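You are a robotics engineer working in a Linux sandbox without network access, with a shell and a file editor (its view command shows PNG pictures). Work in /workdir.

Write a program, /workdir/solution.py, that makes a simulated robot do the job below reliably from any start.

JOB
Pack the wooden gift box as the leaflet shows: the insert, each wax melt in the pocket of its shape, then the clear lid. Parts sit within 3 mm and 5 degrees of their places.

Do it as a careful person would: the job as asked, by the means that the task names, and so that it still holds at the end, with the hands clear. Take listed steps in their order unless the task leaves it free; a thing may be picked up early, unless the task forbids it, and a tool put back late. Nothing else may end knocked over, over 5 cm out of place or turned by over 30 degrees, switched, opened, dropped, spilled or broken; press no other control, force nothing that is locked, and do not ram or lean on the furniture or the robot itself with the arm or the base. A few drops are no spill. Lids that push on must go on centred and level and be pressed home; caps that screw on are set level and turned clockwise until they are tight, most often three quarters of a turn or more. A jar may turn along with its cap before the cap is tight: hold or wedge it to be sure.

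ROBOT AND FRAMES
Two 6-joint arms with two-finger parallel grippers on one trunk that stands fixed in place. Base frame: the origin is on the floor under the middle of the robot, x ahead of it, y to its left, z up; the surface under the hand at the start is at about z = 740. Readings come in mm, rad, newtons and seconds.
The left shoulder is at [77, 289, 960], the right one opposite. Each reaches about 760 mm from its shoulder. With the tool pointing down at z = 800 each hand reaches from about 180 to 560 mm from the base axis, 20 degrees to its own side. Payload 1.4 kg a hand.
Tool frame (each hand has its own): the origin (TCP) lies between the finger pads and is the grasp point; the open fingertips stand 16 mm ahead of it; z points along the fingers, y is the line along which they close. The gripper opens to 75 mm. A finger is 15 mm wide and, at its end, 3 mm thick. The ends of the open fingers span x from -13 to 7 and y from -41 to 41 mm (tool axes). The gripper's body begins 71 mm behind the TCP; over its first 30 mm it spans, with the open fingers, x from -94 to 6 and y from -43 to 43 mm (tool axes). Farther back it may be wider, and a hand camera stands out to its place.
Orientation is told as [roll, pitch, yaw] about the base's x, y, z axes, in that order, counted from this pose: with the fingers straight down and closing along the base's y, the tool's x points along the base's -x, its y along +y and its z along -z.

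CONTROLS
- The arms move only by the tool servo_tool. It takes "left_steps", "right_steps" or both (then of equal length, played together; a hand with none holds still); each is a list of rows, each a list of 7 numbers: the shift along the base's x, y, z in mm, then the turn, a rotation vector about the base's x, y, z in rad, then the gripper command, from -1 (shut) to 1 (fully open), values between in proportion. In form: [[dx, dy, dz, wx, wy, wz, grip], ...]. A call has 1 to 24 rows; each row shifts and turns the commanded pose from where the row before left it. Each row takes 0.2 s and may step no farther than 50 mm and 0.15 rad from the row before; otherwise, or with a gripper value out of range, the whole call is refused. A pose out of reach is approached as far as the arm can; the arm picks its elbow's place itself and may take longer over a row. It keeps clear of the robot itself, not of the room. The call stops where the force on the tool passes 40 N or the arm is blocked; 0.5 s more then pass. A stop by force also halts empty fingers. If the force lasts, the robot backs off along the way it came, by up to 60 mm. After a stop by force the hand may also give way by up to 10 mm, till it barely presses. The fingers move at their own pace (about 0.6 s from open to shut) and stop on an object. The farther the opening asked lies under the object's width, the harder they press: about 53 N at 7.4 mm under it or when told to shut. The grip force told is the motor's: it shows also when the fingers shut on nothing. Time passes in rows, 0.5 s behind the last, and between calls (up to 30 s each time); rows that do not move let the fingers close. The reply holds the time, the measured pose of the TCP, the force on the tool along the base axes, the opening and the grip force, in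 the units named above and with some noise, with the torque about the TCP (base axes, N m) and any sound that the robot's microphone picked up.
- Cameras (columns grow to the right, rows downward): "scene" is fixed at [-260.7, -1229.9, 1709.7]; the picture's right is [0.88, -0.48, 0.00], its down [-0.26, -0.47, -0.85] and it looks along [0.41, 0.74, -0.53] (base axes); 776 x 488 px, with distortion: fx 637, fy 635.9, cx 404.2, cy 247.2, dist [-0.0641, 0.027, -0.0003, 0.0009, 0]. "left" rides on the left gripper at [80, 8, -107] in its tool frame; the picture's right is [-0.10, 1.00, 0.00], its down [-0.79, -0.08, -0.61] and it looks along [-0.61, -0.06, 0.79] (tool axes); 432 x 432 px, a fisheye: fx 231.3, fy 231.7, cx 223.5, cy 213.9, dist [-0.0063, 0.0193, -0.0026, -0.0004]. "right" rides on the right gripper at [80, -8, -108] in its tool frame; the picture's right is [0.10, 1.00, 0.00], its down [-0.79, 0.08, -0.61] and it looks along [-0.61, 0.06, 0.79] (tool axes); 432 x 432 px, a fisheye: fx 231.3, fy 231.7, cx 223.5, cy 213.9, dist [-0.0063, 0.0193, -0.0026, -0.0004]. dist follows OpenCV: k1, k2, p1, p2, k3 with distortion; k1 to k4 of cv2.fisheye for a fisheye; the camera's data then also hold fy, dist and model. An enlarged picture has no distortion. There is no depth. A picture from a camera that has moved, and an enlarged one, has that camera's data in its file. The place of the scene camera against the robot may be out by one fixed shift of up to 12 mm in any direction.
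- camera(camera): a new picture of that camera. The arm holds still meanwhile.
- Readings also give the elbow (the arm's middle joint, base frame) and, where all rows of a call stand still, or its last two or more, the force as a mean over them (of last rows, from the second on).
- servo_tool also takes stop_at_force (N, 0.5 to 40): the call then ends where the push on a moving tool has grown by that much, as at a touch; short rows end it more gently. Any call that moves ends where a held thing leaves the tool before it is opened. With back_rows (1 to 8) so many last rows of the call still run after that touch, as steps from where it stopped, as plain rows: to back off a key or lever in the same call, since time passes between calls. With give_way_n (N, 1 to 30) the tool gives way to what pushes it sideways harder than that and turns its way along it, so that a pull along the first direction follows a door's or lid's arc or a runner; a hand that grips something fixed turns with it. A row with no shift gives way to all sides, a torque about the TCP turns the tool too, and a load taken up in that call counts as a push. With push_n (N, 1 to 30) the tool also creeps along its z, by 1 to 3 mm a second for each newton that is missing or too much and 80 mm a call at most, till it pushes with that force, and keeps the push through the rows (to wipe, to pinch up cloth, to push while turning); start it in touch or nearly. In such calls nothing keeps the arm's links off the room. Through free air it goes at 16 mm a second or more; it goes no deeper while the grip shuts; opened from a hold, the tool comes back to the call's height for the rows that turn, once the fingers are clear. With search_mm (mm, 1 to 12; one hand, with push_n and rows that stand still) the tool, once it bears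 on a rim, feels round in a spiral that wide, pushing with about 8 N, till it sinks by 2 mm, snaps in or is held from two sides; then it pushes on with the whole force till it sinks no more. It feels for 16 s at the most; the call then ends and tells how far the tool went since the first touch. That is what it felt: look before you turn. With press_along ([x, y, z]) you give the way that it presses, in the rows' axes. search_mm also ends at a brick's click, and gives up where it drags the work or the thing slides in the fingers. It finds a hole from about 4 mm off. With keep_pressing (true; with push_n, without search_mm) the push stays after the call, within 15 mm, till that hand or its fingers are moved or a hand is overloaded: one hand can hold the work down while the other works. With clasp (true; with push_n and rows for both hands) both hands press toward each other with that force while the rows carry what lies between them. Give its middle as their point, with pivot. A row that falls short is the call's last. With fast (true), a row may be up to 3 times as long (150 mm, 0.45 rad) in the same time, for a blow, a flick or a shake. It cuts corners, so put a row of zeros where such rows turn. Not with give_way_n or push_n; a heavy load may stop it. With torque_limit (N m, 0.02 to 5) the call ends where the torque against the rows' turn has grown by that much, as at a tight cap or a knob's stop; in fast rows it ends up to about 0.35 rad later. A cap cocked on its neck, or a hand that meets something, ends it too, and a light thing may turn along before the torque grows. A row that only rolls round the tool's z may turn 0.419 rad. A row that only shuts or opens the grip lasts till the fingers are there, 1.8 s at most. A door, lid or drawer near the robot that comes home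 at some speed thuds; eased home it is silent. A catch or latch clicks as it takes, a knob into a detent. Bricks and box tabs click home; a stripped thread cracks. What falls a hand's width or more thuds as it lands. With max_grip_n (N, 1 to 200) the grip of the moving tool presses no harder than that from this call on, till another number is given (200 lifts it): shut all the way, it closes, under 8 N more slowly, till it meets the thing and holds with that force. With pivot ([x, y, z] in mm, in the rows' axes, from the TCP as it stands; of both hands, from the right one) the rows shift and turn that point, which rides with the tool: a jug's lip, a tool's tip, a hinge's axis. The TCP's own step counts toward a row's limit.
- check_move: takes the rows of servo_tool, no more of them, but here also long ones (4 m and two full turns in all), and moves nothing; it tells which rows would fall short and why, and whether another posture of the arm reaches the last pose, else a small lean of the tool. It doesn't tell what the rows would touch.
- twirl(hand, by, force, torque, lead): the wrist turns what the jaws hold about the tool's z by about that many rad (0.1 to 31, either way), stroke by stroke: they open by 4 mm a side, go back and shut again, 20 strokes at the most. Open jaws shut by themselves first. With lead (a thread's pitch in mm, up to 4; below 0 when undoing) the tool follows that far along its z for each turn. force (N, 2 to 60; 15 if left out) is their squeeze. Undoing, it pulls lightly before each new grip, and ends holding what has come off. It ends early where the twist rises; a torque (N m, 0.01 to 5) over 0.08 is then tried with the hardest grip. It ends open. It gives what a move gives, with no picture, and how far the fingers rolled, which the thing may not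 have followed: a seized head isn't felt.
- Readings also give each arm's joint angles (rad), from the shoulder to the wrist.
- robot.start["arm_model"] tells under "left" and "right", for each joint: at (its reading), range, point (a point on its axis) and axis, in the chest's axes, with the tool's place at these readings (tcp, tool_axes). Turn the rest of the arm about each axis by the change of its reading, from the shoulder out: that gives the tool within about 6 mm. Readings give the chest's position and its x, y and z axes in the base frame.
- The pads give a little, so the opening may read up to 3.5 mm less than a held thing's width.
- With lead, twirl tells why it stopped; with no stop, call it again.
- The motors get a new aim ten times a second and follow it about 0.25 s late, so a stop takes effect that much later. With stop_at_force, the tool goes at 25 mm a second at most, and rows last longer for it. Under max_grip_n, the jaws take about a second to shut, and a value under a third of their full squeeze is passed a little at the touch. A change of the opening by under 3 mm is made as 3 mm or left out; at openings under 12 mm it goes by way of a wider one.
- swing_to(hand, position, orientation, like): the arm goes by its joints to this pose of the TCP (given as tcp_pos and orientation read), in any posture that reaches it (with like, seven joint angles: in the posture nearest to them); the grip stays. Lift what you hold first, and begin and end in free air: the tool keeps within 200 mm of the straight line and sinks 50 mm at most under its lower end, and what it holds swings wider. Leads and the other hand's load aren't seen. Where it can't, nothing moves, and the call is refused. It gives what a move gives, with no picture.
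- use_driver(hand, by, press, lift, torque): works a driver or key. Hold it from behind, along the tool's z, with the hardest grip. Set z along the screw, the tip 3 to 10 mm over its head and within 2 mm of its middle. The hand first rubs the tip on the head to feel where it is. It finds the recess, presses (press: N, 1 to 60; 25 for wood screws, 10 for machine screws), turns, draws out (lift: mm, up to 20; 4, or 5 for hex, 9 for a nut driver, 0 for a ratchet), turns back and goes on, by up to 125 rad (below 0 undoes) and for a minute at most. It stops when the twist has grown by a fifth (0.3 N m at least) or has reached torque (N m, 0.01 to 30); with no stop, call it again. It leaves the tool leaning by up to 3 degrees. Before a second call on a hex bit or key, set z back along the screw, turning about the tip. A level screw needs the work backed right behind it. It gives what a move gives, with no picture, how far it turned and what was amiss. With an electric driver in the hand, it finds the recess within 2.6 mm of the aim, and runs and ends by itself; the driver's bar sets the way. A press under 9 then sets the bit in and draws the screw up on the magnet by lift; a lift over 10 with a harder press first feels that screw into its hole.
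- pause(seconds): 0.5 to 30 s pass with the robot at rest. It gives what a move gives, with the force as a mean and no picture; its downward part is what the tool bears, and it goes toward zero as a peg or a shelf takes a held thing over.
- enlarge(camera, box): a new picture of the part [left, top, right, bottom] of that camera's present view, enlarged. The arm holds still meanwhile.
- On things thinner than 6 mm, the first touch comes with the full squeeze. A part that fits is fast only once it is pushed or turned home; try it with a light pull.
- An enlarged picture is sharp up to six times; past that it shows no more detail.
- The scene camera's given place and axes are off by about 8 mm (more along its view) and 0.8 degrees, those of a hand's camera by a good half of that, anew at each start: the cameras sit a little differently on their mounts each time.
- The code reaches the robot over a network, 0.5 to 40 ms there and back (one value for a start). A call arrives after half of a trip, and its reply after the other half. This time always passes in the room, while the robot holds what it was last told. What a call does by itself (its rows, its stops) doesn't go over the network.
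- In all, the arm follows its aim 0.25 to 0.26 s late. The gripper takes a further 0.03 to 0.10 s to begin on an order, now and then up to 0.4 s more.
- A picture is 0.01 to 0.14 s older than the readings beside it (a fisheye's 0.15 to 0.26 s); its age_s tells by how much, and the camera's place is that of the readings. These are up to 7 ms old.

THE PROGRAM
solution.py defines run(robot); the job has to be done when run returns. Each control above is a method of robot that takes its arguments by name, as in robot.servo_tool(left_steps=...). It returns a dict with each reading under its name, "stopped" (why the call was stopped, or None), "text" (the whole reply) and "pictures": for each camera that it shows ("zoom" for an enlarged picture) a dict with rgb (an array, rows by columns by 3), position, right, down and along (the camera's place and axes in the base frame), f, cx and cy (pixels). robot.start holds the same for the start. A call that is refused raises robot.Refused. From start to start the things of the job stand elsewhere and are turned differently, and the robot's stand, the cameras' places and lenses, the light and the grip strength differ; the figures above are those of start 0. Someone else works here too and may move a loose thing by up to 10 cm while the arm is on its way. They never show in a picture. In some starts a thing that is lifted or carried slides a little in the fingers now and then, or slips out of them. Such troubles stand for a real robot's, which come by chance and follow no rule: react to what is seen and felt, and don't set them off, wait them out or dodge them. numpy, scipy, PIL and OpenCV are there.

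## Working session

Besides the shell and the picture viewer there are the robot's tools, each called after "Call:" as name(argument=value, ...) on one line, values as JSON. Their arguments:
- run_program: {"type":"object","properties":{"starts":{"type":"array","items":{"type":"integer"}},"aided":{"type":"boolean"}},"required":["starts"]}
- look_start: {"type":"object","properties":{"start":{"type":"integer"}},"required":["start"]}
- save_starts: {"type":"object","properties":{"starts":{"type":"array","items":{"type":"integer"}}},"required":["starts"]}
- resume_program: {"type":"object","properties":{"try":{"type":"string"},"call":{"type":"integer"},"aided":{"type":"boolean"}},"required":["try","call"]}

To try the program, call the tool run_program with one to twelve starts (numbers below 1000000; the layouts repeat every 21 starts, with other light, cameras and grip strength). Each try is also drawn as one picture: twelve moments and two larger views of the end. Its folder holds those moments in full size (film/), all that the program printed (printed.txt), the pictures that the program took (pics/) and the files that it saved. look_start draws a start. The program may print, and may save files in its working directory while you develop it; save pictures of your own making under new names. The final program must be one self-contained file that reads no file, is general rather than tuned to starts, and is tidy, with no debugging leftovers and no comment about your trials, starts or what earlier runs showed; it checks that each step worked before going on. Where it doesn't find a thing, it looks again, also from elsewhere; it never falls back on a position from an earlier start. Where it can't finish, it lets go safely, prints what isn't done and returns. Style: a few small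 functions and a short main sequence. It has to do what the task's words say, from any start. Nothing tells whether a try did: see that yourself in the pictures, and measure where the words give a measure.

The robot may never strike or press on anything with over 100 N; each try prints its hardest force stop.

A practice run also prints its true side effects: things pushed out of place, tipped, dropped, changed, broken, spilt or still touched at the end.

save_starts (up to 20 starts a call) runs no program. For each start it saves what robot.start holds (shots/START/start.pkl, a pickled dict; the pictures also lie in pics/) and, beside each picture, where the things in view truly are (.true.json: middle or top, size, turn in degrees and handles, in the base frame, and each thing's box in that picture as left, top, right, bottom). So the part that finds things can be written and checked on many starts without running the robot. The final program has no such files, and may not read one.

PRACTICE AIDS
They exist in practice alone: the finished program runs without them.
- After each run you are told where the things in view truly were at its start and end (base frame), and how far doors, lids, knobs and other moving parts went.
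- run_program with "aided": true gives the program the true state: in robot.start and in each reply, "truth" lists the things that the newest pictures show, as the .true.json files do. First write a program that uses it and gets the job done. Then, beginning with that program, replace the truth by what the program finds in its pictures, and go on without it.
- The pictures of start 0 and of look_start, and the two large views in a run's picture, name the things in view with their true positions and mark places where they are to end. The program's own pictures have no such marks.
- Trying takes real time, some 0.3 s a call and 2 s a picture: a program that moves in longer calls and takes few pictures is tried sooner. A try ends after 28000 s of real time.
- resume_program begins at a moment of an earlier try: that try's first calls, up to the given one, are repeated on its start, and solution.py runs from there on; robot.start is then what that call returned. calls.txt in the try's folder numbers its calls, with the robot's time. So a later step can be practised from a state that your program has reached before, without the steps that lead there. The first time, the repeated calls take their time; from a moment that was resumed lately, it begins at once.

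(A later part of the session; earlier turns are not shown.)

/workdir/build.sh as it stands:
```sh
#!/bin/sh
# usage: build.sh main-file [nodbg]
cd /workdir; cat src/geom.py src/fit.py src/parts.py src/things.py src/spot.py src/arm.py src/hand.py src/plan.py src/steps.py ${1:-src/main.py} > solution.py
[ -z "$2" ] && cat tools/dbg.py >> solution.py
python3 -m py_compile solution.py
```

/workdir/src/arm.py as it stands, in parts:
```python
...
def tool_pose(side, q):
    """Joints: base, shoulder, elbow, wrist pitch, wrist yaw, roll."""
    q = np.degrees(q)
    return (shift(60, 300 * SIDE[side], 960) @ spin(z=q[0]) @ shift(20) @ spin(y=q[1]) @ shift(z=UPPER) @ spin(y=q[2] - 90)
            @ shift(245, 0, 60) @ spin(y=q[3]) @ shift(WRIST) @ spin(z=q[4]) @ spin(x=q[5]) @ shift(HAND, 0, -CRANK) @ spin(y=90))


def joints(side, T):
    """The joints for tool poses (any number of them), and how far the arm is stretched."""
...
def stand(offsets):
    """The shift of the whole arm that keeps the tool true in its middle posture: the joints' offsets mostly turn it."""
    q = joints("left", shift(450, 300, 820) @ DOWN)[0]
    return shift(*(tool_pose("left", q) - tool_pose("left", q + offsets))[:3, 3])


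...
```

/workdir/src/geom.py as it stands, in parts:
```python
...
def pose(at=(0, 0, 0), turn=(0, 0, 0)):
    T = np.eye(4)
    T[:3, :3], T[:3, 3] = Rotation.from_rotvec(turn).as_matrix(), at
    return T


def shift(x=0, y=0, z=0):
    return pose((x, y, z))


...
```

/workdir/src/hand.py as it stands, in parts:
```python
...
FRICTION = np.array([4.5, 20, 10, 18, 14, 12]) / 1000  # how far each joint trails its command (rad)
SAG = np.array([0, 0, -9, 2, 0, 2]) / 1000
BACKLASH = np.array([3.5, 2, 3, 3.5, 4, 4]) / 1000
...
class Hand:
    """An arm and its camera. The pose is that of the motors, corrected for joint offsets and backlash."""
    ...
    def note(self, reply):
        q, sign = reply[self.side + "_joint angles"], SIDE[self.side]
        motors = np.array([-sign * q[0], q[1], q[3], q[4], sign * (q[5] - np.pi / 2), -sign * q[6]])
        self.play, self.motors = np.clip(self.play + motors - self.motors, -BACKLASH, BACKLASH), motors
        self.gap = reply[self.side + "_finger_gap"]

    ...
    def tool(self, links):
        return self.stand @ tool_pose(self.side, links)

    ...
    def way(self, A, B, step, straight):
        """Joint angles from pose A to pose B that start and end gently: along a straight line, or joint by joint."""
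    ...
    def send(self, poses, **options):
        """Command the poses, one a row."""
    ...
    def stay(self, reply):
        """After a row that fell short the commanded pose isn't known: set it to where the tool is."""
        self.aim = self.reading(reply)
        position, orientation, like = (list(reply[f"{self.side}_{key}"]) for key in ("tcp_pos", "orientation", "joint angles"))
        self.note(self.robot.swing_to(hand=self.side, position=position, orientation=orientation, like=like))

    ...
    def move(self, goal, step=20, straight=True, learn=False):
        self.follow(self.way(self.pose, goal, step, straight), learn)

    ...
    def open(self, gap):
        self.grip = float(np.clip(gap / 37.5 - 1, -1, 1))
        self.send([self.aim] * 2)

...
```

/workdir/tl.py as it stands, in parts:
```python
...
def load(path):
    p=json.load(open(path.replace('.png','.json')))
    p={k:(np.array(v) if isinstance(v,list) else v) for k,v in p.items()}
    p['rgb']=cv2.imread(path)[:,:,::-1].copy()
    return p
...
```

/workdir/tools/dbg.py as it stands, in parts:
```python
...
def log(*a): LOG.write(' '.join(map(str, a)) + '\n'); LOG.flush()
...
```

```bash
cd /workdir && cat > /tmp/e1.py <<'EOF'


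def run(robot):
    import pickle
    real = robot.start
    robot.start = pickle.load(open('/workdir/shots/10/start.pkl', 'rb'))
    h = Hand(robot, 'left'); h.grip = -1
    r = robot.pause(seconds=0.5); h.note(r); h.stay(r)
    h.offsets = np.array([0, 18.2, -15.5, -111.2, -5.2, -0.2]) / 1000; h.stand = stand(h.offsets)
    def lid(): return [t['centre'] for t in robot.camera(camera='left')['truth'] if 'lid' in t['name']]
    far = h.tool(np.array([-0.47, 1.13, 0.62, 1.13, -0.6, 1.01]) + h.offsets); near = shift(z=865 - h.pose[2, 3]) @ h.pose
    def report(tag, goal):
        log(tag, 't%.1f' % STATE['t'], (h.pose - goal)[:3, 3], (h.motors - joints('left', h.aim)[0]) * 1000, lid(), lid())
        for k in range(2):
            h.note(robot.pause(seconds=0.5)); log('     ', (h.pose - goal)[:3, 3], (h.motors - joints('left', h.aim)[0]) * 1000)
    h.move(near, 12); report('up', near)
    for k in range(2):
        h.move(far, 22, straight=False); report('far', far)
        h.move(near, 22, straight=False); report('near', near)
    for A, B in ((near, far), (far, near)):
        path = h.way(A, B, 22, False)
        for cut in (len(path) // 2, 3 * len(path) // 4):
            h.move(A, 22, straight=False)
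            turn = np.sign(path[-1] - path[0])
            h.send([tool_pose('left', q - h.offsets + turn * (BACKLASH + FRICTION) + SAG) for q in path[:cut]])
            report('cut %d/%d' % (cut, len(path)), h.tool(path[cut - 1]))
EOF
./build.sh /tmp/e1.py
```

```text
(no output)
```

Call:
resume_program(try="028_start10", call=406, aided=true)

```text
start 10: the program ran to its end; ended at 699 s after 59 calls; force stops 0; side effects: mb lid is still touched; picture: runs/029_start10/film.png
truly, at the start (base frame, mm): cream box insert middle [517.0, -240.0, 754.0], turned 7.0 degrees; pink heart wax melt middle [353.0, -196.0, 751.0], turned -100.0 degrees; orange hexagon wax melt middle [349.0, 251.0, 751.0], turned 29.0 degrees; yellow star wax melt middle [397.0, -81.0, 751.0], turned 119.0 degrees; blue drop wax melt middle [301.0, -305.0, 751.0], turned 23.0 degrees; green square wax melt middle [306.0, -34.0, 751.0], turned 83.0 degrees; purple triangle wax melt middle [310.0, 185.0, 751.0], turned 33.0 degrees; clear ribboned lid middle [504.0, 180.0, 767.0], turned 5.0 degrees; wooden gift box middle [518.0, -25.0, 749.0], turned -90.0 degrees; mould funnel middle [373.0, 365.0, 754.0], turned -80.0 degrees; pink mould half middle [478.0, 370.0, 786.0], turned -70.0 degrees; yellow mould band middle [343.0, 465.0, 746.0], turned -99.0 degrees
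truly, at the end (base frame, mm): cream box insert middle [511.0, -23.0, 760.0], turned -91.0 degrees; pink heart wax melt middle [542.0, 38.0, 761.0], turned -91.0 degrees; orange hexagon wax melt middle [543.0, -23.0, 761.0], turned 30.0 degrees; yellow star wax melt middle [540.0, -87.0, 761.0], turned 125.0 degrees; blue drop wax melt middle [482.0, 39.0, 761.0], turned -91.0 degrees; green square wax melt middle [478.0, -23.0, 761.0], turned -1.0 degrees; purple triangle wax melt middle [481.0, -85.0, 761.0], turned -91.0 degrees; clear ribboned lid middle [510.0, 146.0, 829.0], turned -11.0 degrees; wooden gift box middle [512.0, -24.0, 749.0], turned -91.0 degrees; pink mould half middle [478.0, 370.0, 786.0], turned -70.0 degrees; mould funnel middle [373.0, 365.0, 754.0], turned -80.0 degrees; leaflet middle [732.0, -25.0, 873.0], turned -90.0 degrees; yellow mould band middle [343.0, 465.0, 746.0], turned -99.0 degrees; steel mould foot middle [458.0, 515.0, 757.0], turned -90.0 degrees; leaflet middle [732.0, 515.0, 873.0], turned -90.0 degrees
```

```bash
cd /workdir && cat runs/029_start10/log.txt | tail -80 && wc -l src/*.py && cat /tmp/e1.py
```

```text
up t614.1 [-6.1  2.1 -8.4] [ 0.  32.8 20.5  0.7 -0.  -0. ] [[492.0, 185.0, 828.0]] [[492.0, 185.0, 828.0]]
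      [-5.8  2.  -8. ] [ 0.  32.8 19.5  0.7 -0.  -0. ]
      [-5.8  2.  -8. ] [ 0.  32.8 19.5  0.7 -0.  -0. ]
far t624.3 [-0.5  2.8 -1.1] [  5.  -12.    2.    1.5  26.2 -12. ] [[508.0, -13.0, 832.0]] [[508.0, -13.0, 832.0]]
      [-0.5  2.8 -1.1] [  5.  -12.    2.    1.5  26.2 -12. ]
      [-0.5  2.8 -1.1] [  5.  -12.    2.    1.5  26.2 -12. ]
near t634.7 [-1.4 -0.3 -5.4] [ -6.5  35.8 -10.5  28.7 -12.    9. ] [[497.0, 181.0, 829.0]] [[497.0, 181.0, 829.0]]
      [-1.6 -0.2 -5.8] [ -6.5  35.8  -8.5  26.7 -12.    9. ]
      [-1.6 -0.2 -5.8] [ -6.5  35.8  -8.5  26.7 -12.    9. ]
far t644.8 [2.3 1.3 2.9] [  5.   -2.  -31.   12.5  26.2 -14. ] [[511.0, -15.0, 836.0]] [[511.0, -15.0, 836.0]]
      [2.3 1.3 2.9] [  5.   -2.  -31.   12.5  26.2 -14. ]
      [2.4 1.3 3. ] [  5.   -2.  -31.   12.5  26.2 -12. ]
near t655.0 [-0.6 -0.7 -4.4] [ -6.5  37.8 -18.5  35.7 -14.   13. ] [[498.0, 181.0, 831.0]] [[498.0, 181.0, 831.0]]
      [-0.4 -0.8 -3.5] [ -6.5  35.8 -18.5  35.7 -14.   11. ]
      [-0.4 -0.8 -3.5] [ -6.5  35.8 -18.5  35.7 -14.   11. ]
cut 17/34 t662.4 [-2.6  1.8 -5.2] [  4.5 -10.9  18.  -10.   21.1 -26. ] [[520.0, 89.0, 827.0]] [[520.0, 89.0, 827.0]]
      [-3.5  1.5 -4.9] [  4.5 -10.9  16.   -4.   14.1 -14. ]
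      [-3.5  1.5 -4.9] [  4.5 -10.9  16.   -4.   14.1 -14. ]
cut 25/34 t675.5 [-1.7  3.2 -4.1] [  5.8  -4.6  -1.3   6.1  24.2 -22.7] [[518.0, 20.0, 828.0]] [[518.0, 20.0, 828.0]]
      [-2.8  3.4 -4.8] [  5.8  -3.6  -1.3  11.1  21.2 -15.7]
      [-2.3  3.2 -4.2] [  5.8  -3.6  -3.3  11.1  21.2 -15.7]
cut 17/34 t683.9 [-1.2  1.3 -8.8] [ -4.   48.7 -25.5  40.2 -14.9  25. ] [[525.0, 80.0, 825.0]] [[525.0, 80.0, 825.0]]
      [ 0.8  1.3 -7.6] [ -4.   46.7 -24.5  31.2  -6.9  11. ]
      [ 0.8  1.3 -7.6] [ -4.   46.7 -24.5  31.2  -6.9  11. ]
cut 25/34 t697.1 [-1.6 -1.8 -5.1] [ -8.3  39.4 -20.2  38.1 -17.   14.7] [[509.0, 146.0, 829.0]] [[509.0, 146.0, 829.0]]
      [-0.9 -1.4 -4.8] [ -7.3  37.4 -16.2  31.1 -15.    9.7]
      [-0.4 -1.5 -4.6] [ -7.3  37.4 -16.2  29.1 -15.    9.7]
END calls 59 sim 699 cpu 0
   43 src/arm.py
  230 src/fit.py
  105 src/geom.py
  227 src/hand.py
   19 src/main.py
   89 src/parts.py
   84 src/plan.py
   82 src/spot.py
  348 src/steps.py
   90 src/things.py
 1317 total


def run(robot):
    import pickle
    real = robot.start
    robot.start = pickle.load(open('/workdir/shots/10/start.pkl', 'rb'))
    h = Hand(robot, 'left'); h.grip = -1
    r = robot.pause(seconds=0.5); h.note(r); h.stay(r)
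    h.offsets = np.array([0, 18.2, -15.5, -111.2, -5.2, -0.2]) / 1000; h.stand = stand(h.offsets)
    def lid(): return [t['centre'] for t in robot.camera(camera='left')['truth'] if 'lid' in t['name']]
    far = h.tool(np.array([-0.47, 1.13, 0.62, 1.13, -0.6, 1.01]) + h.offsets); near = shift(z=865 - h.pose[2, 3]) @ h.pose
    def report(tag, goal):
        log(tag, 't%.1f' % STATE['t'], (h.pose - goal)[:3, 3], (h.motors - joints('left', h.aim)[0]) * 1000, lid(), lid())
        for k in range(2):
            h.note(robot.pause(seconds=0.5)); log('     ', (h.pose - goal)[:3, 3], (h.motors - joints('left', h.aim)[0]) * 1000)
    h.move(near, 12); report('up', near)
    for k in range(2):
        h.move(far, 22, straight=False); report('far', far)
        h.move(near, 22, straight=False); report('near', near)
    for A, B in ((near, far), (far, near)):
        path = h.way(A, B, 22, False)
        for cut in (len(path) // 2, 3 * len(path) // 4):
            h.move(A, 22, straight=False)
            turn = np.sign(path[-1] - path[0])
            h.send([tool_pose('left', q - h.offsets + turn * (BACKLASH + FRICTION) + SAG) for q in path[:cut]])
            report('cut %d/%d' % (cut, len(path)), h.tool(path[cut - 1]))
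```

```bash
cd /workdir && cat src/arm.py src/hand.py src/plan.py
```

```text
# ---------------------------------------------------------------- the arms

SIDE = {"left": 1, "right": -1}
UPPER, FORE, WRIST, HAND, CRANK = 264, np.hypot(245, 60), 74, 166.3, 44
DOWN = spin(y=180)


def tool_pose(side, q):
    """Joints: base, shoulder, elbow, wrist pitch, wrist yaw, roll."""
    q = np.degrees(q)
    return (shift(60, 300 * SIDE[side], 960) @ spin(z=q[0]) @ shift(20) @ spin(y=q[1]) @ shift(z=UPPER) @ spin(y=q[2] - 90)
            @ shift(245, 0, 60) @ spin(y=q[3]) @ shift(WRIST) @ spin(z=q[4]) @ spin(x=q[5]) @ shift(HAND, 0, -CRANK) @ spin(y=90))


def joints(side, T):
    """The joints for tool poses (any number of them), and how far the arm is stretched."""
    x, z = T[..., :3, 0], T[..., :3, 2]
    w = T[..., :3, 3] - HAND * z - CRANK * x - [60, 300 * SIDE[side], 960]
    base = np.arctan2(w[..., 1], w[..., 0])
    c, s = np.cos(base), np.sin(base)
    pitch = np.arctan2(-z[..., 2], z[..., 0] * c + z[..., 1] * s)
    yaw = np.arcsin(np.clip(z[..., 1] * c - z[..., 0] * s, -1, 1))
    under = -np.stack([np.sin(pitch) * c, np.sin(pitch) * s, np.cos(pitch)], -1)
    roll = np.arctan2((x * np.cross(z, under)).sum(-1), (x * under).sum(-1))
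    out, up = np.hypot(w[..., 0], w[..., 1]) - 20 - WRIST * np.cos(pitch), w[..., 2] + WRIST * np.sin(pitch)
    stretch = np.hypot(out, up)
    shoulder = np.arctan2(out, up) - np.arccos(np.clip((UPPER ** 2 + stretch ** 2 - FORE ** 2) / (2 * UPPER * stretch), -1, 1))
    elbow = np.arccos(np.clip((stretch ** 2 - UPPER ** 2 - FORE ** 2) / (2 * UPPER * FORE), -1, 1)) + np.arctan2(60, 245)
    return np.stack([base, shoulder, elbow, pitch - shoulder - elbow + np.pi / 2, yaw, roll], -1), stretch


def stand(offsets):
    """The shift of the whole arm that keeps the tool true in its middle posture: the joints' offsets mostly turn it."""
    q = joints("left", shift(450, 300, 820) @ DOWN)[0]
    return shift(*(tool_pose("left", q) - tool_pose("left", q + offsets))[:3, 3])


def jacobian(moved):
    """How a pose turns and shifts, in its own axes, with a change of each joint."""
    T = inv(moved(np.zeros(6)))
    return np.array([twist(T @ moved(d)) for d in np.eye(6) * 1e-4]).T / 1e-4


STOPS = np.array([[-2.1, -0.7, 0.36, -1.52, -1.52, -2.04], [2.1, 2.04, 3, 1.52, 1.52, 2.04]])
LIMITS = STOPS + [[0.07], [-0.07]]
REACH = 505
FRICTION = np.array([4.5, 20, 10, 18, 14, 12]) / 1000  # how far each joint trails its command (rad)
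SAG = np.array([0, 0, -9, 2, 0, 2]) / 1000
BACKLASH = np.array([3.5, 2, 3, 3.5, 4, 4]) / 1000
SLIP = np.array([1.5, 3, 3.5, 3, 2, 2]) / 1000  # scatter of where each joint stops
OFFSETS, DOUBT = np.array([0, 10, 3, 0, 0, 0]) / 1000, np.diag([9, 10, 10, 45, 25, 35]) ** 2 / 1e6  # of the joints, as expected
LEVEL = [0, 1, 5]  # tilts and height in a twist
FINE = np.array([1, 1.2, 1.8, 2.5, 3, 5]) / 1000  # joint errors that aren't worth a move


def camera_pose(picture):
    T = shift(*picture["position"])
    T[:3, :3] = Rotation.from_matrix(np.c_[picture["right"], picture["down"], picture["along"]]).as_matrix()
    return T


def hand_points(gap):
    """Points on the fingers (first left, then right), the gripper's body and its camera, in the tool frame."""
    finger = np.array([(6.5, 0, 16), (-5, 0, 16), (6.5, 3, 16), (-5, 3, 16), (6.5, 5, 6), (-13, 4, 6), (6.5, 7, -4), (-22, 0, -4),
                       (6.5, 11, -20), (-35, 6, -20), (6.5, 0, -71), (6.5, 32, -71), (-40, 32, -71), (-80, 0, -71)]) + [0, gap / 2, 0]
    body = [(x, y, -71) for x in (6, -94) for y in (-60, 60)]
    camera = [(x, y, z) for x in (68, 92) for y in (-20, 20) for z in (-95, -119)]
    return finger, finger * [1, -1, 1], np.array(body, float), np.array(camera, float)


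class Stopped(Exception):
    """A step went wrong and has to be begun again."""


class Hand:
    """An arm and its camera. The pose is that of the motors, corrected for joint offsets and backlash."""

    def __init__(self, robot, side):
        self.robot, self.side, self.lens = robot, side, robot.start["pictures"][side]
        self.aim, self.gap, self.grip = self.reading(robot.start), robot.start[side + "_finger_gap"], 1
        self.mount = inv(self.aim) @ camera_pose(self.lens)
        self.motors, self.play, self.offsets = joints(side, self.aim)[0], np.zeros(6), OFFSETS
        self.sag, self.friction, self.doubt, self.stand = SAG, FRICTION, DOUBT, stand(OFFSETS)

    def reading(self, reply):
        T = shift(*reply[self.side + "_tcp_pos"])
        T[:3, :3] = Rotation.from_euler("xyz", reply[self.side + "_orientation"]).as_matrix()
        return T @ DOWN

    def note(self, reply):
        q, sign = reply[self.side + "_joint angles"], SIDE[self.side]
        motors = np.array([-sign * q[0], q[1], q[3], q[4], sign * (q[5] - np.pi / 2), -sign * q[6]])
        self.play, self.motors = np.clip(self.play + motors - self.motors, -BACKLASH, BACKLASH), motors
        self.gap = reply[self.side + "_finger_gap"]

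    @property
    def links(self):
        return self.motors - self.play + self.offsets

    @property
    def pose(self):
        return self.tool(self.links)

    def tool(self, links):
        return self.stand @ tool_pose(self.side, links)

    def joints(self, poses):
        return joints(self.side, inv(self.stand) @ poses)

    def strain(self, poses):
        """How awkward the tool poses are for the arm; endless where they are out of its reach."""
        q, stretch = self.joints(poses)
        within = (stretch < REACH) & (q - self.offsets > LIMITS[0]).all(-1) & (q - self.offsets < LIMITS[1]).all(-1)
        lean = np.degrees(np.arccos(-poses[..., 2, 2].clip(-1, 1)))
        by_trunk = ([192, 886] - (poses @ self.mount)[..., :3:2, 3]).min(-1).clip(0)  # the camera, in x and z
        cost = ((stretch - 480).clip(0) / 25) ** 2 + (lean / 45) ** 4 + (q[..., 5] / 2.5) ** 2 + (by_trunk / 7) ** 2
        return np.where(within, cost, np.inf)

    def way(self, A, B, step, straight):
        """Joint angles from pose A to pose B that start and end gently: along a straight line, or joint by joint."""
        a, b = self.joints(np.array([A, B]))[0]
        turn = np.linalg.norm(rotvec(B @ inv(A))) if straight else np.abs(b - a) @ [1, 0, 0, 0, 1, 1] + abs((b - a)[1:4].sum())
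        count = int(max(np.linalg.norm((B - A)[:3, 3]) / step, turn / 0.08, np.abs(b - a).max() / 0.12)) + 1
        shares = (1 - np.cos(np.linspace(0, np.pi, count + 1))) / 2
        if not straight:
            return a + shares[:, None] * (b - a)
        poses = [pose(A[:3, 3] + s * (B - A)[:3, 3], s * rotvec(B @ inv(A))) @ pose(turn=rotvec(A)) for s in shares]
        return self.joints(np.array(poses))[0]

    def send(self, poses, **options):
        """Command the poses, one a row."""
        for k in range(0, len(poses), 18):
            rows = []
            for goal in poses[k:k + 18]:
                step, self.aim = np.r_[goal[:3, 3] - self.aim[:3, 3], rotvec(goal @ inv(self.aim))], goal
                count = int(max(np.linalg.norm(step[:3]) / 49, np.linalg.norm(step[3:]) / 0.148)) + 1
                rows += [[*(step / count).tolist(), self.grip]] * count
            for j in range(0, len(rows), 24):
                reply = self.robot.servo_tool(**{self.side + "_steps": rows[j:j + 24]}, **options)
                self.note(reply)
                if reply["stopped"]:
                    self.aim = self.reading(reply)
                    raise Stopped(reply["stopped"])
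                if "out of reach" in reply["text"]:
                    self.stay(reply)
                    break

    def stay(self, reply):
        """After a row that fell short the commanded pose isn't known: set it to where the tool is."""
        self.aim = self.reading(reply)
        position, orientation, like = (list(reply[f"{self.side}_{key}"]) for key in ("tcp_pos", "orientation", "joint angles"))
        self.note(self.robot.swing_to(hand=self.side, position=position, orientation=orientation, like=like))

    def follow(self, path, learn=False):
        """Go through the joint angles, with each joint's command leading by its friction and backlash."""
        change = path[-1] - self.links
        turn = np.sign(change) * (np.abs(change) > FINE)
        motors = np.where(turn, path - self.offsets + turn * BACKLASH, self.motors)
        lead = self.sag + turn * self.friction
        self.send([tool_pose(self.side, np.clip(q + lead, *STOPS)) for q in [*motors, motors[-1], motors[-1]]])
        if learn:
            short = np.abs(turn) * (motors[-1] - self.motors)
            self.sag = np.clip(self.sag + 0.3 * short, SAG - FRICTION, SAG + FRICTION)
            self.friction = np.clip(self.friction + 0.25 * turn * short, 0.7 * FRICTION, 1.4 * FRICTION)

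    def move(self, goal, step=20, straight=True, learn=False):
        self.follow(self.way(self.pose, goal, step, straight), learn)

    def correction(self, goal, part):
        """The change of the fewest joints that brings the held part to the goal, and how much nearer than by the shoulder alone."""
        radius = np.abs(part.outline).max()
        weights = np.array([10 + radius / 3, 10 + radius / 3, radius, 1, 1, 3])
        J = jacobian(lambda change: self.tool(self.links + change) @ part.local) * weights[:, None]
        need = twist(inv(part.pose) @ goal) * weights
        across = J - np.outer(unit(J[:, 1]), unit(J[:, 1]) @ J)
        choices = np.array([moving for moving in product((0, 1), repeat=6) if moving[1]])
        changes = np.linalg.pinv(J * choices[:, None]) @ need
        left = ((need - changes @ J.T) ** 2).sum(1)
        best = 1 + (left + choices @ ((across * SLIP) ** 2).sum(0) + (changes ** 2).sum(1) * 150)[1:].argmin()
        return changes[best], np.sqrt(max(0, left[0] - left[best]))

    def swoop(self, change, down, learn=False):
        """Change the joints, and the shoulder so much more that the tool ends this far down."""
        lever = np.linalg.norm(self.pose[:2, 3] - [60, 300 * SIDE[self.side]]) - 20
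        change = change + np.eye(6)[1] * down / lever
        self.follow(self.links + np.linspace(0, 1, int(np.abs(change).max() / 0.008) + 3)[:, None] * change, learn)

    def settle(self, goal, within=0.7, tries=5):
        if self.joints(goal)[1] > REACH + 8:
            raise Stopped("the arm doesn't reach so far")
        for _ in range(tries):
            self.move(goal, 6, learn=True)
            off = inv(goal) @ self.pose
            if np.linalg.norm(off[:3, 3]) < within and angle(off) < 0.7:
                break

    def rise(self, by, step=6):
        self.move(shift(z=by) @ self.pose, step)

    def is_empty(self):
        self.send([self.aim] * 4)
        return self.gap < 2

    def open(self, gap):
        self.grip = float(np.clip(gap / 37.5 - 1, -1, 1))
        self.send([self.aim] * 2)

    def shut(self, force):
        self.grip = -1
        self.send([self.aim] * 6, max_grip_n=force)

    def view(self, picture):
        """The picture as taken from the camera's present pose, with the gripper marked as blocking it."""
        view = View(picture, self.pose @ self.mount)
        for points in hand_points(self.gap - 1.5)[:3]:
            cv2.fillConvexPoly(view.blocked, cv2.convexHull(view.pixels(apply(self.pose, points)).round().astype(np.int32)), 1)
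        view.blocked = cv2.dilate(view.blocked, np.ones((5, 5), np.uint8))
        return view

    def wide(self):
        """The fisheye's picture, undistorted."""
        picture, f = self.robot.camera(camera=self.side)["pictures"][self.side], 230
        lens = np.array([[picture["f"], 0, picture["cx"]], [0, picture["fy"], picture["cy"]], [0, 0, 1]])
        flat = np.array([[f, 0, 1.5 * f], [0, f, 1.3 * f], [0, 0, 1]])
        maps = cv2.fisheye.initUndistortRectifyMap(lens, np.array(picture["dist"], float), np.eye(3), flat, (3 * f, int(1.7 * f)), cv2.CV_32FC1)
        return self.view(dict(rgb=cv2.remap(picture["rgb"], *maps, cv2.INTER_CUBIC), f=f, cx=1.5 * f, cy=1.3 * f))

    def zoom(self, middle, size):
        """An enlarged picture of a square window, given in focal lengths."""
        ends = np.array([(-size / 2, 0), (size / 2, 0)]) + middle
        pixels = self.lens["f"] * np.arctan(np.linalg.norm(ends, axis=1))[:, None] * unit(ends) + [self.lens["cx"], self.lens["cy"]]
        (left, right), row = pixels[:, 0].clip(0, 431), pixels[:, 1].mean().clip(10, 420)
        reply = self.robot.enlarge(camera=self.side, box=[int(v) for v in (left, row - 10, right, row + 10)])
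        return self.view(reply["pictures"]["zoom"])

    def look(self, points, margin=0.06):
        """A picture that covers the points as far as the lens allows."""
        p = apply(inv(self.pose @ self.mount), points)
        p = np.clip(p[:, :2] / np.maximum(p[:, 2:], 20), [-1.4, -1.2], [1.4, 0.4])
        size = np.ptp(p, axis=0).max() + 2 * margin
        return self.wide() if size > 1.55 else self.zoom((p.min(0) + p.max(0)) / 2, max(size, 0.3))

    def find_fingers(self):
        """Measure where the camera sits from the fingertips in its picture."""
        view, model = self.zoom((0, -0.1), 0.95), fingers_model(self.gap)
        view.blocked[:] = 0
        T = slide(view, model, [self.pose @ shift(z=z) for z in range(-12, 13, 2)], 9)[0]
        T = shift(*T[:3, 3] - self.pose[:3, 3]) @ self.pose
        found, T, _ = fit(view, model, T, T, spread([0.02] * 3, [4] * 3), (), 8)
        if found > 0.5:
            self.mount = inv(T) @ view.camera
        return found > 0.5

    def sway(self, T):
        """How the joints' offsets show in the tilt and height of a thing that lies level, and the covariance of these."""
        local = inv(self.pose) @ T
        J = jacobian(lambda change: stand(self.offsets + change) @ tool_pose(self.side, self.links + change) @ local)[LEVEL]
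        return J, J @ (self.doubt + np.eye(6) * 0.002 ** 2) @ J.T + np.diag([0.006, 0.006, 1]) ** 2

    def calibrate(self, seen, left, height):
        """Correct the offsets by a thing that lies level at this height, seen with this covariance; gives its corrected pose."""
        relative, level = inv(self.pose) @ seen, levelled(seen, height)
        J, before = self.sway(level)
        doubt = self.doubt + np.eye(6) * 0.002 ** 2
        gain = doubt @ J.T @ inv(before)
        self.offsets = self.offsets - gain @ twist(inv(level) @ seen)[LEVEL]
        self.doubt, self.stand = doubt - gain @ (before - left[np.ix_(LEVEL, LEVEL)]) @ gain.T, stand(self.offsets)
        return self.pose @ relative


# ---------------------------------------------------------------- choosing grips


def placed(poses, points):
    return points @ np.swapaxes(poses[..., :3, :3], -1, -2) + poses[..., None, :3, 3]


def clearances(points, things):
    """The least distance of each set of points (last but one axis) from each solid of the things."""
    return np.array([d.min(-1) for thing in things for d in thing.distances(points)] + [np.full(points.shape[:-2], 999)])


def opening(width):
    return width + 14


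def grip_costs(hands, grips, poses, others=()):
    """The cost of holding a part, by its pose, the arm and the grip; it rises where the others are in the hand's way."""
    tools = np.array(poses)[:, None] @ np.array([grip for grip, _ in grips])
    cost = np.stack([hand.strain(tools) for hand in hands], 1)
    if others:
        points = placed(tools, np.array([np.concatenate(hand_points(opening(width))) for _, width in grips]))
        room = np.r_[clearances(points, others), [points[..., 2].min(-1) - TABLE]]
        cost += (((5 - room).clip(0) / 3) ** 3).sum(0).clip(0, 1000)[:, None]
    return cost


def end_costs(hands, part, grips, base, others=()):
    """The same for the part in its place on this base, by the way round that it goes in. Held by its rib, the insert would hide the box."""
    cost = grip_costs(hands, grips, [base @ part.place @ turn for turn in part.turns], [thing for thing in others if thing.name != "box"])
    return np.where([width > 8 for _, width in grips], cost, np.inf)


def free_poses(part, others, ground):
    """Poses in front of the box or beside it in which the part and the fingers have room, and the cost of going by way of them."""
    box_x, box_y, width = ground
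    xs, ys = (range(-140, 1, 20), range(-260, 261, 20)) if part.large else (range(-215, -110, 20), range(-240, 241, 30))
    poses = np.array([shift(box_x + x, box_y + y, TABLE) @ spin(z=yaw) for x in xs for y in ys for yaw in range(0, 360, 15)])
    beyond = np.abs(placed(poses, at_height(part.outline, 0))[..., 1] - box_y).max(1) - width
    room = clearances(placed(poses, np.r_[part.rim(), part.rim() / 2]), others).min(0)
    need = 15 if part.large else 25
    moved = np.linalg.norm(placed(poses, part.rim()) - apply(levelled(part.pose, TABLE), part.rim()), axis=-1)
    cost = 1.5 + ((need - room).clip(0) / 5) ** 2 + (beyond.clip(0) / 15) ** 2 + moved.mean(1) / 400 + 5 * (moved.max(1) < 15)
    free = (room > need / 2) & (beyond < 50)
    return poses[free], cost[free]


def plan(hands, part, others, ground):
    """The hand, grip and target pose for the part, and whether that is its place or a spot to take it again from."""
    if isinstance(part.holder, Hand):
        grips = [(inv(part.local), part.holder.gap)]
        start = np.array([[0 if hand is part.holder else np.inf] for hand in hands])
    else:
        grips, start = part.grips, grip_costs(hands, part.grips, [part.pose], others)[0] + part.tried.repeat(len(LEANS), 1)
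    best_end = end_costs(hands, part, part.grips, part.base.pose, others).min(0)
    targets = [part.base.pose @ part.place @ turn for turn in part.turns]
    cost = start + end_costs(hands, part, grips, part.base.pose, others) + (1000 if isinstance(part.holder, Hand) and part.failures > 1 else 0)
    if cost.min() > best_end.min() + 3:
        spots, detours = free_poses(part, others, ground)

        def by_way_of(some, obstacles):
            onward = (grip_costs(hands, part.grips, spots[some], obstacles) + best_end).min((1, 2)) + detours[some]
            return start + grip_costs(hands, grips, spots[some], obstacles) + onward[:, None, None]

        least = by_way_of(slice(None), ()).min((1, 2)) if len(spots) else np.zeros(0)
        for k in range(0, min(len(spots), 600), 30):
            some = np.argsort(least)[k:k + 30]
            if least[some[0]] < cost.min():
                targets, cost = [*targets, *spots[some]], np.r_[cost, by_way_of(some, others)]
    if cost.min() == np.inf:
        raise Stopped(f"the {part.name} or its place is out of reach")
    target, arm, grip = np.unravel_index(cost.argmin(), cost.shape)
    part.tried[arm, grip // len(LEANS)] += not part.holder
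    return hands[arm], grips[grip], targets[target], target < len(part.turns)


def overlook(hands, point):
    """The hand and the pose from which its camera sees this point of the table best."""
    poses = np.array([shift(*point[:2], TABLE + 15) @ spin(y=-lean) @ DOWN @ shift(-20, 0, -115) for lean in range(10, 46, 5)])
    cost = np.array([hand.strain(poses) + hand.joints(poses)[1] / 500 for hand in hands])
    arm, k = np.unravel_index(cost.argmin(), cost.shape)
    return hands[arm], poses[k]
```

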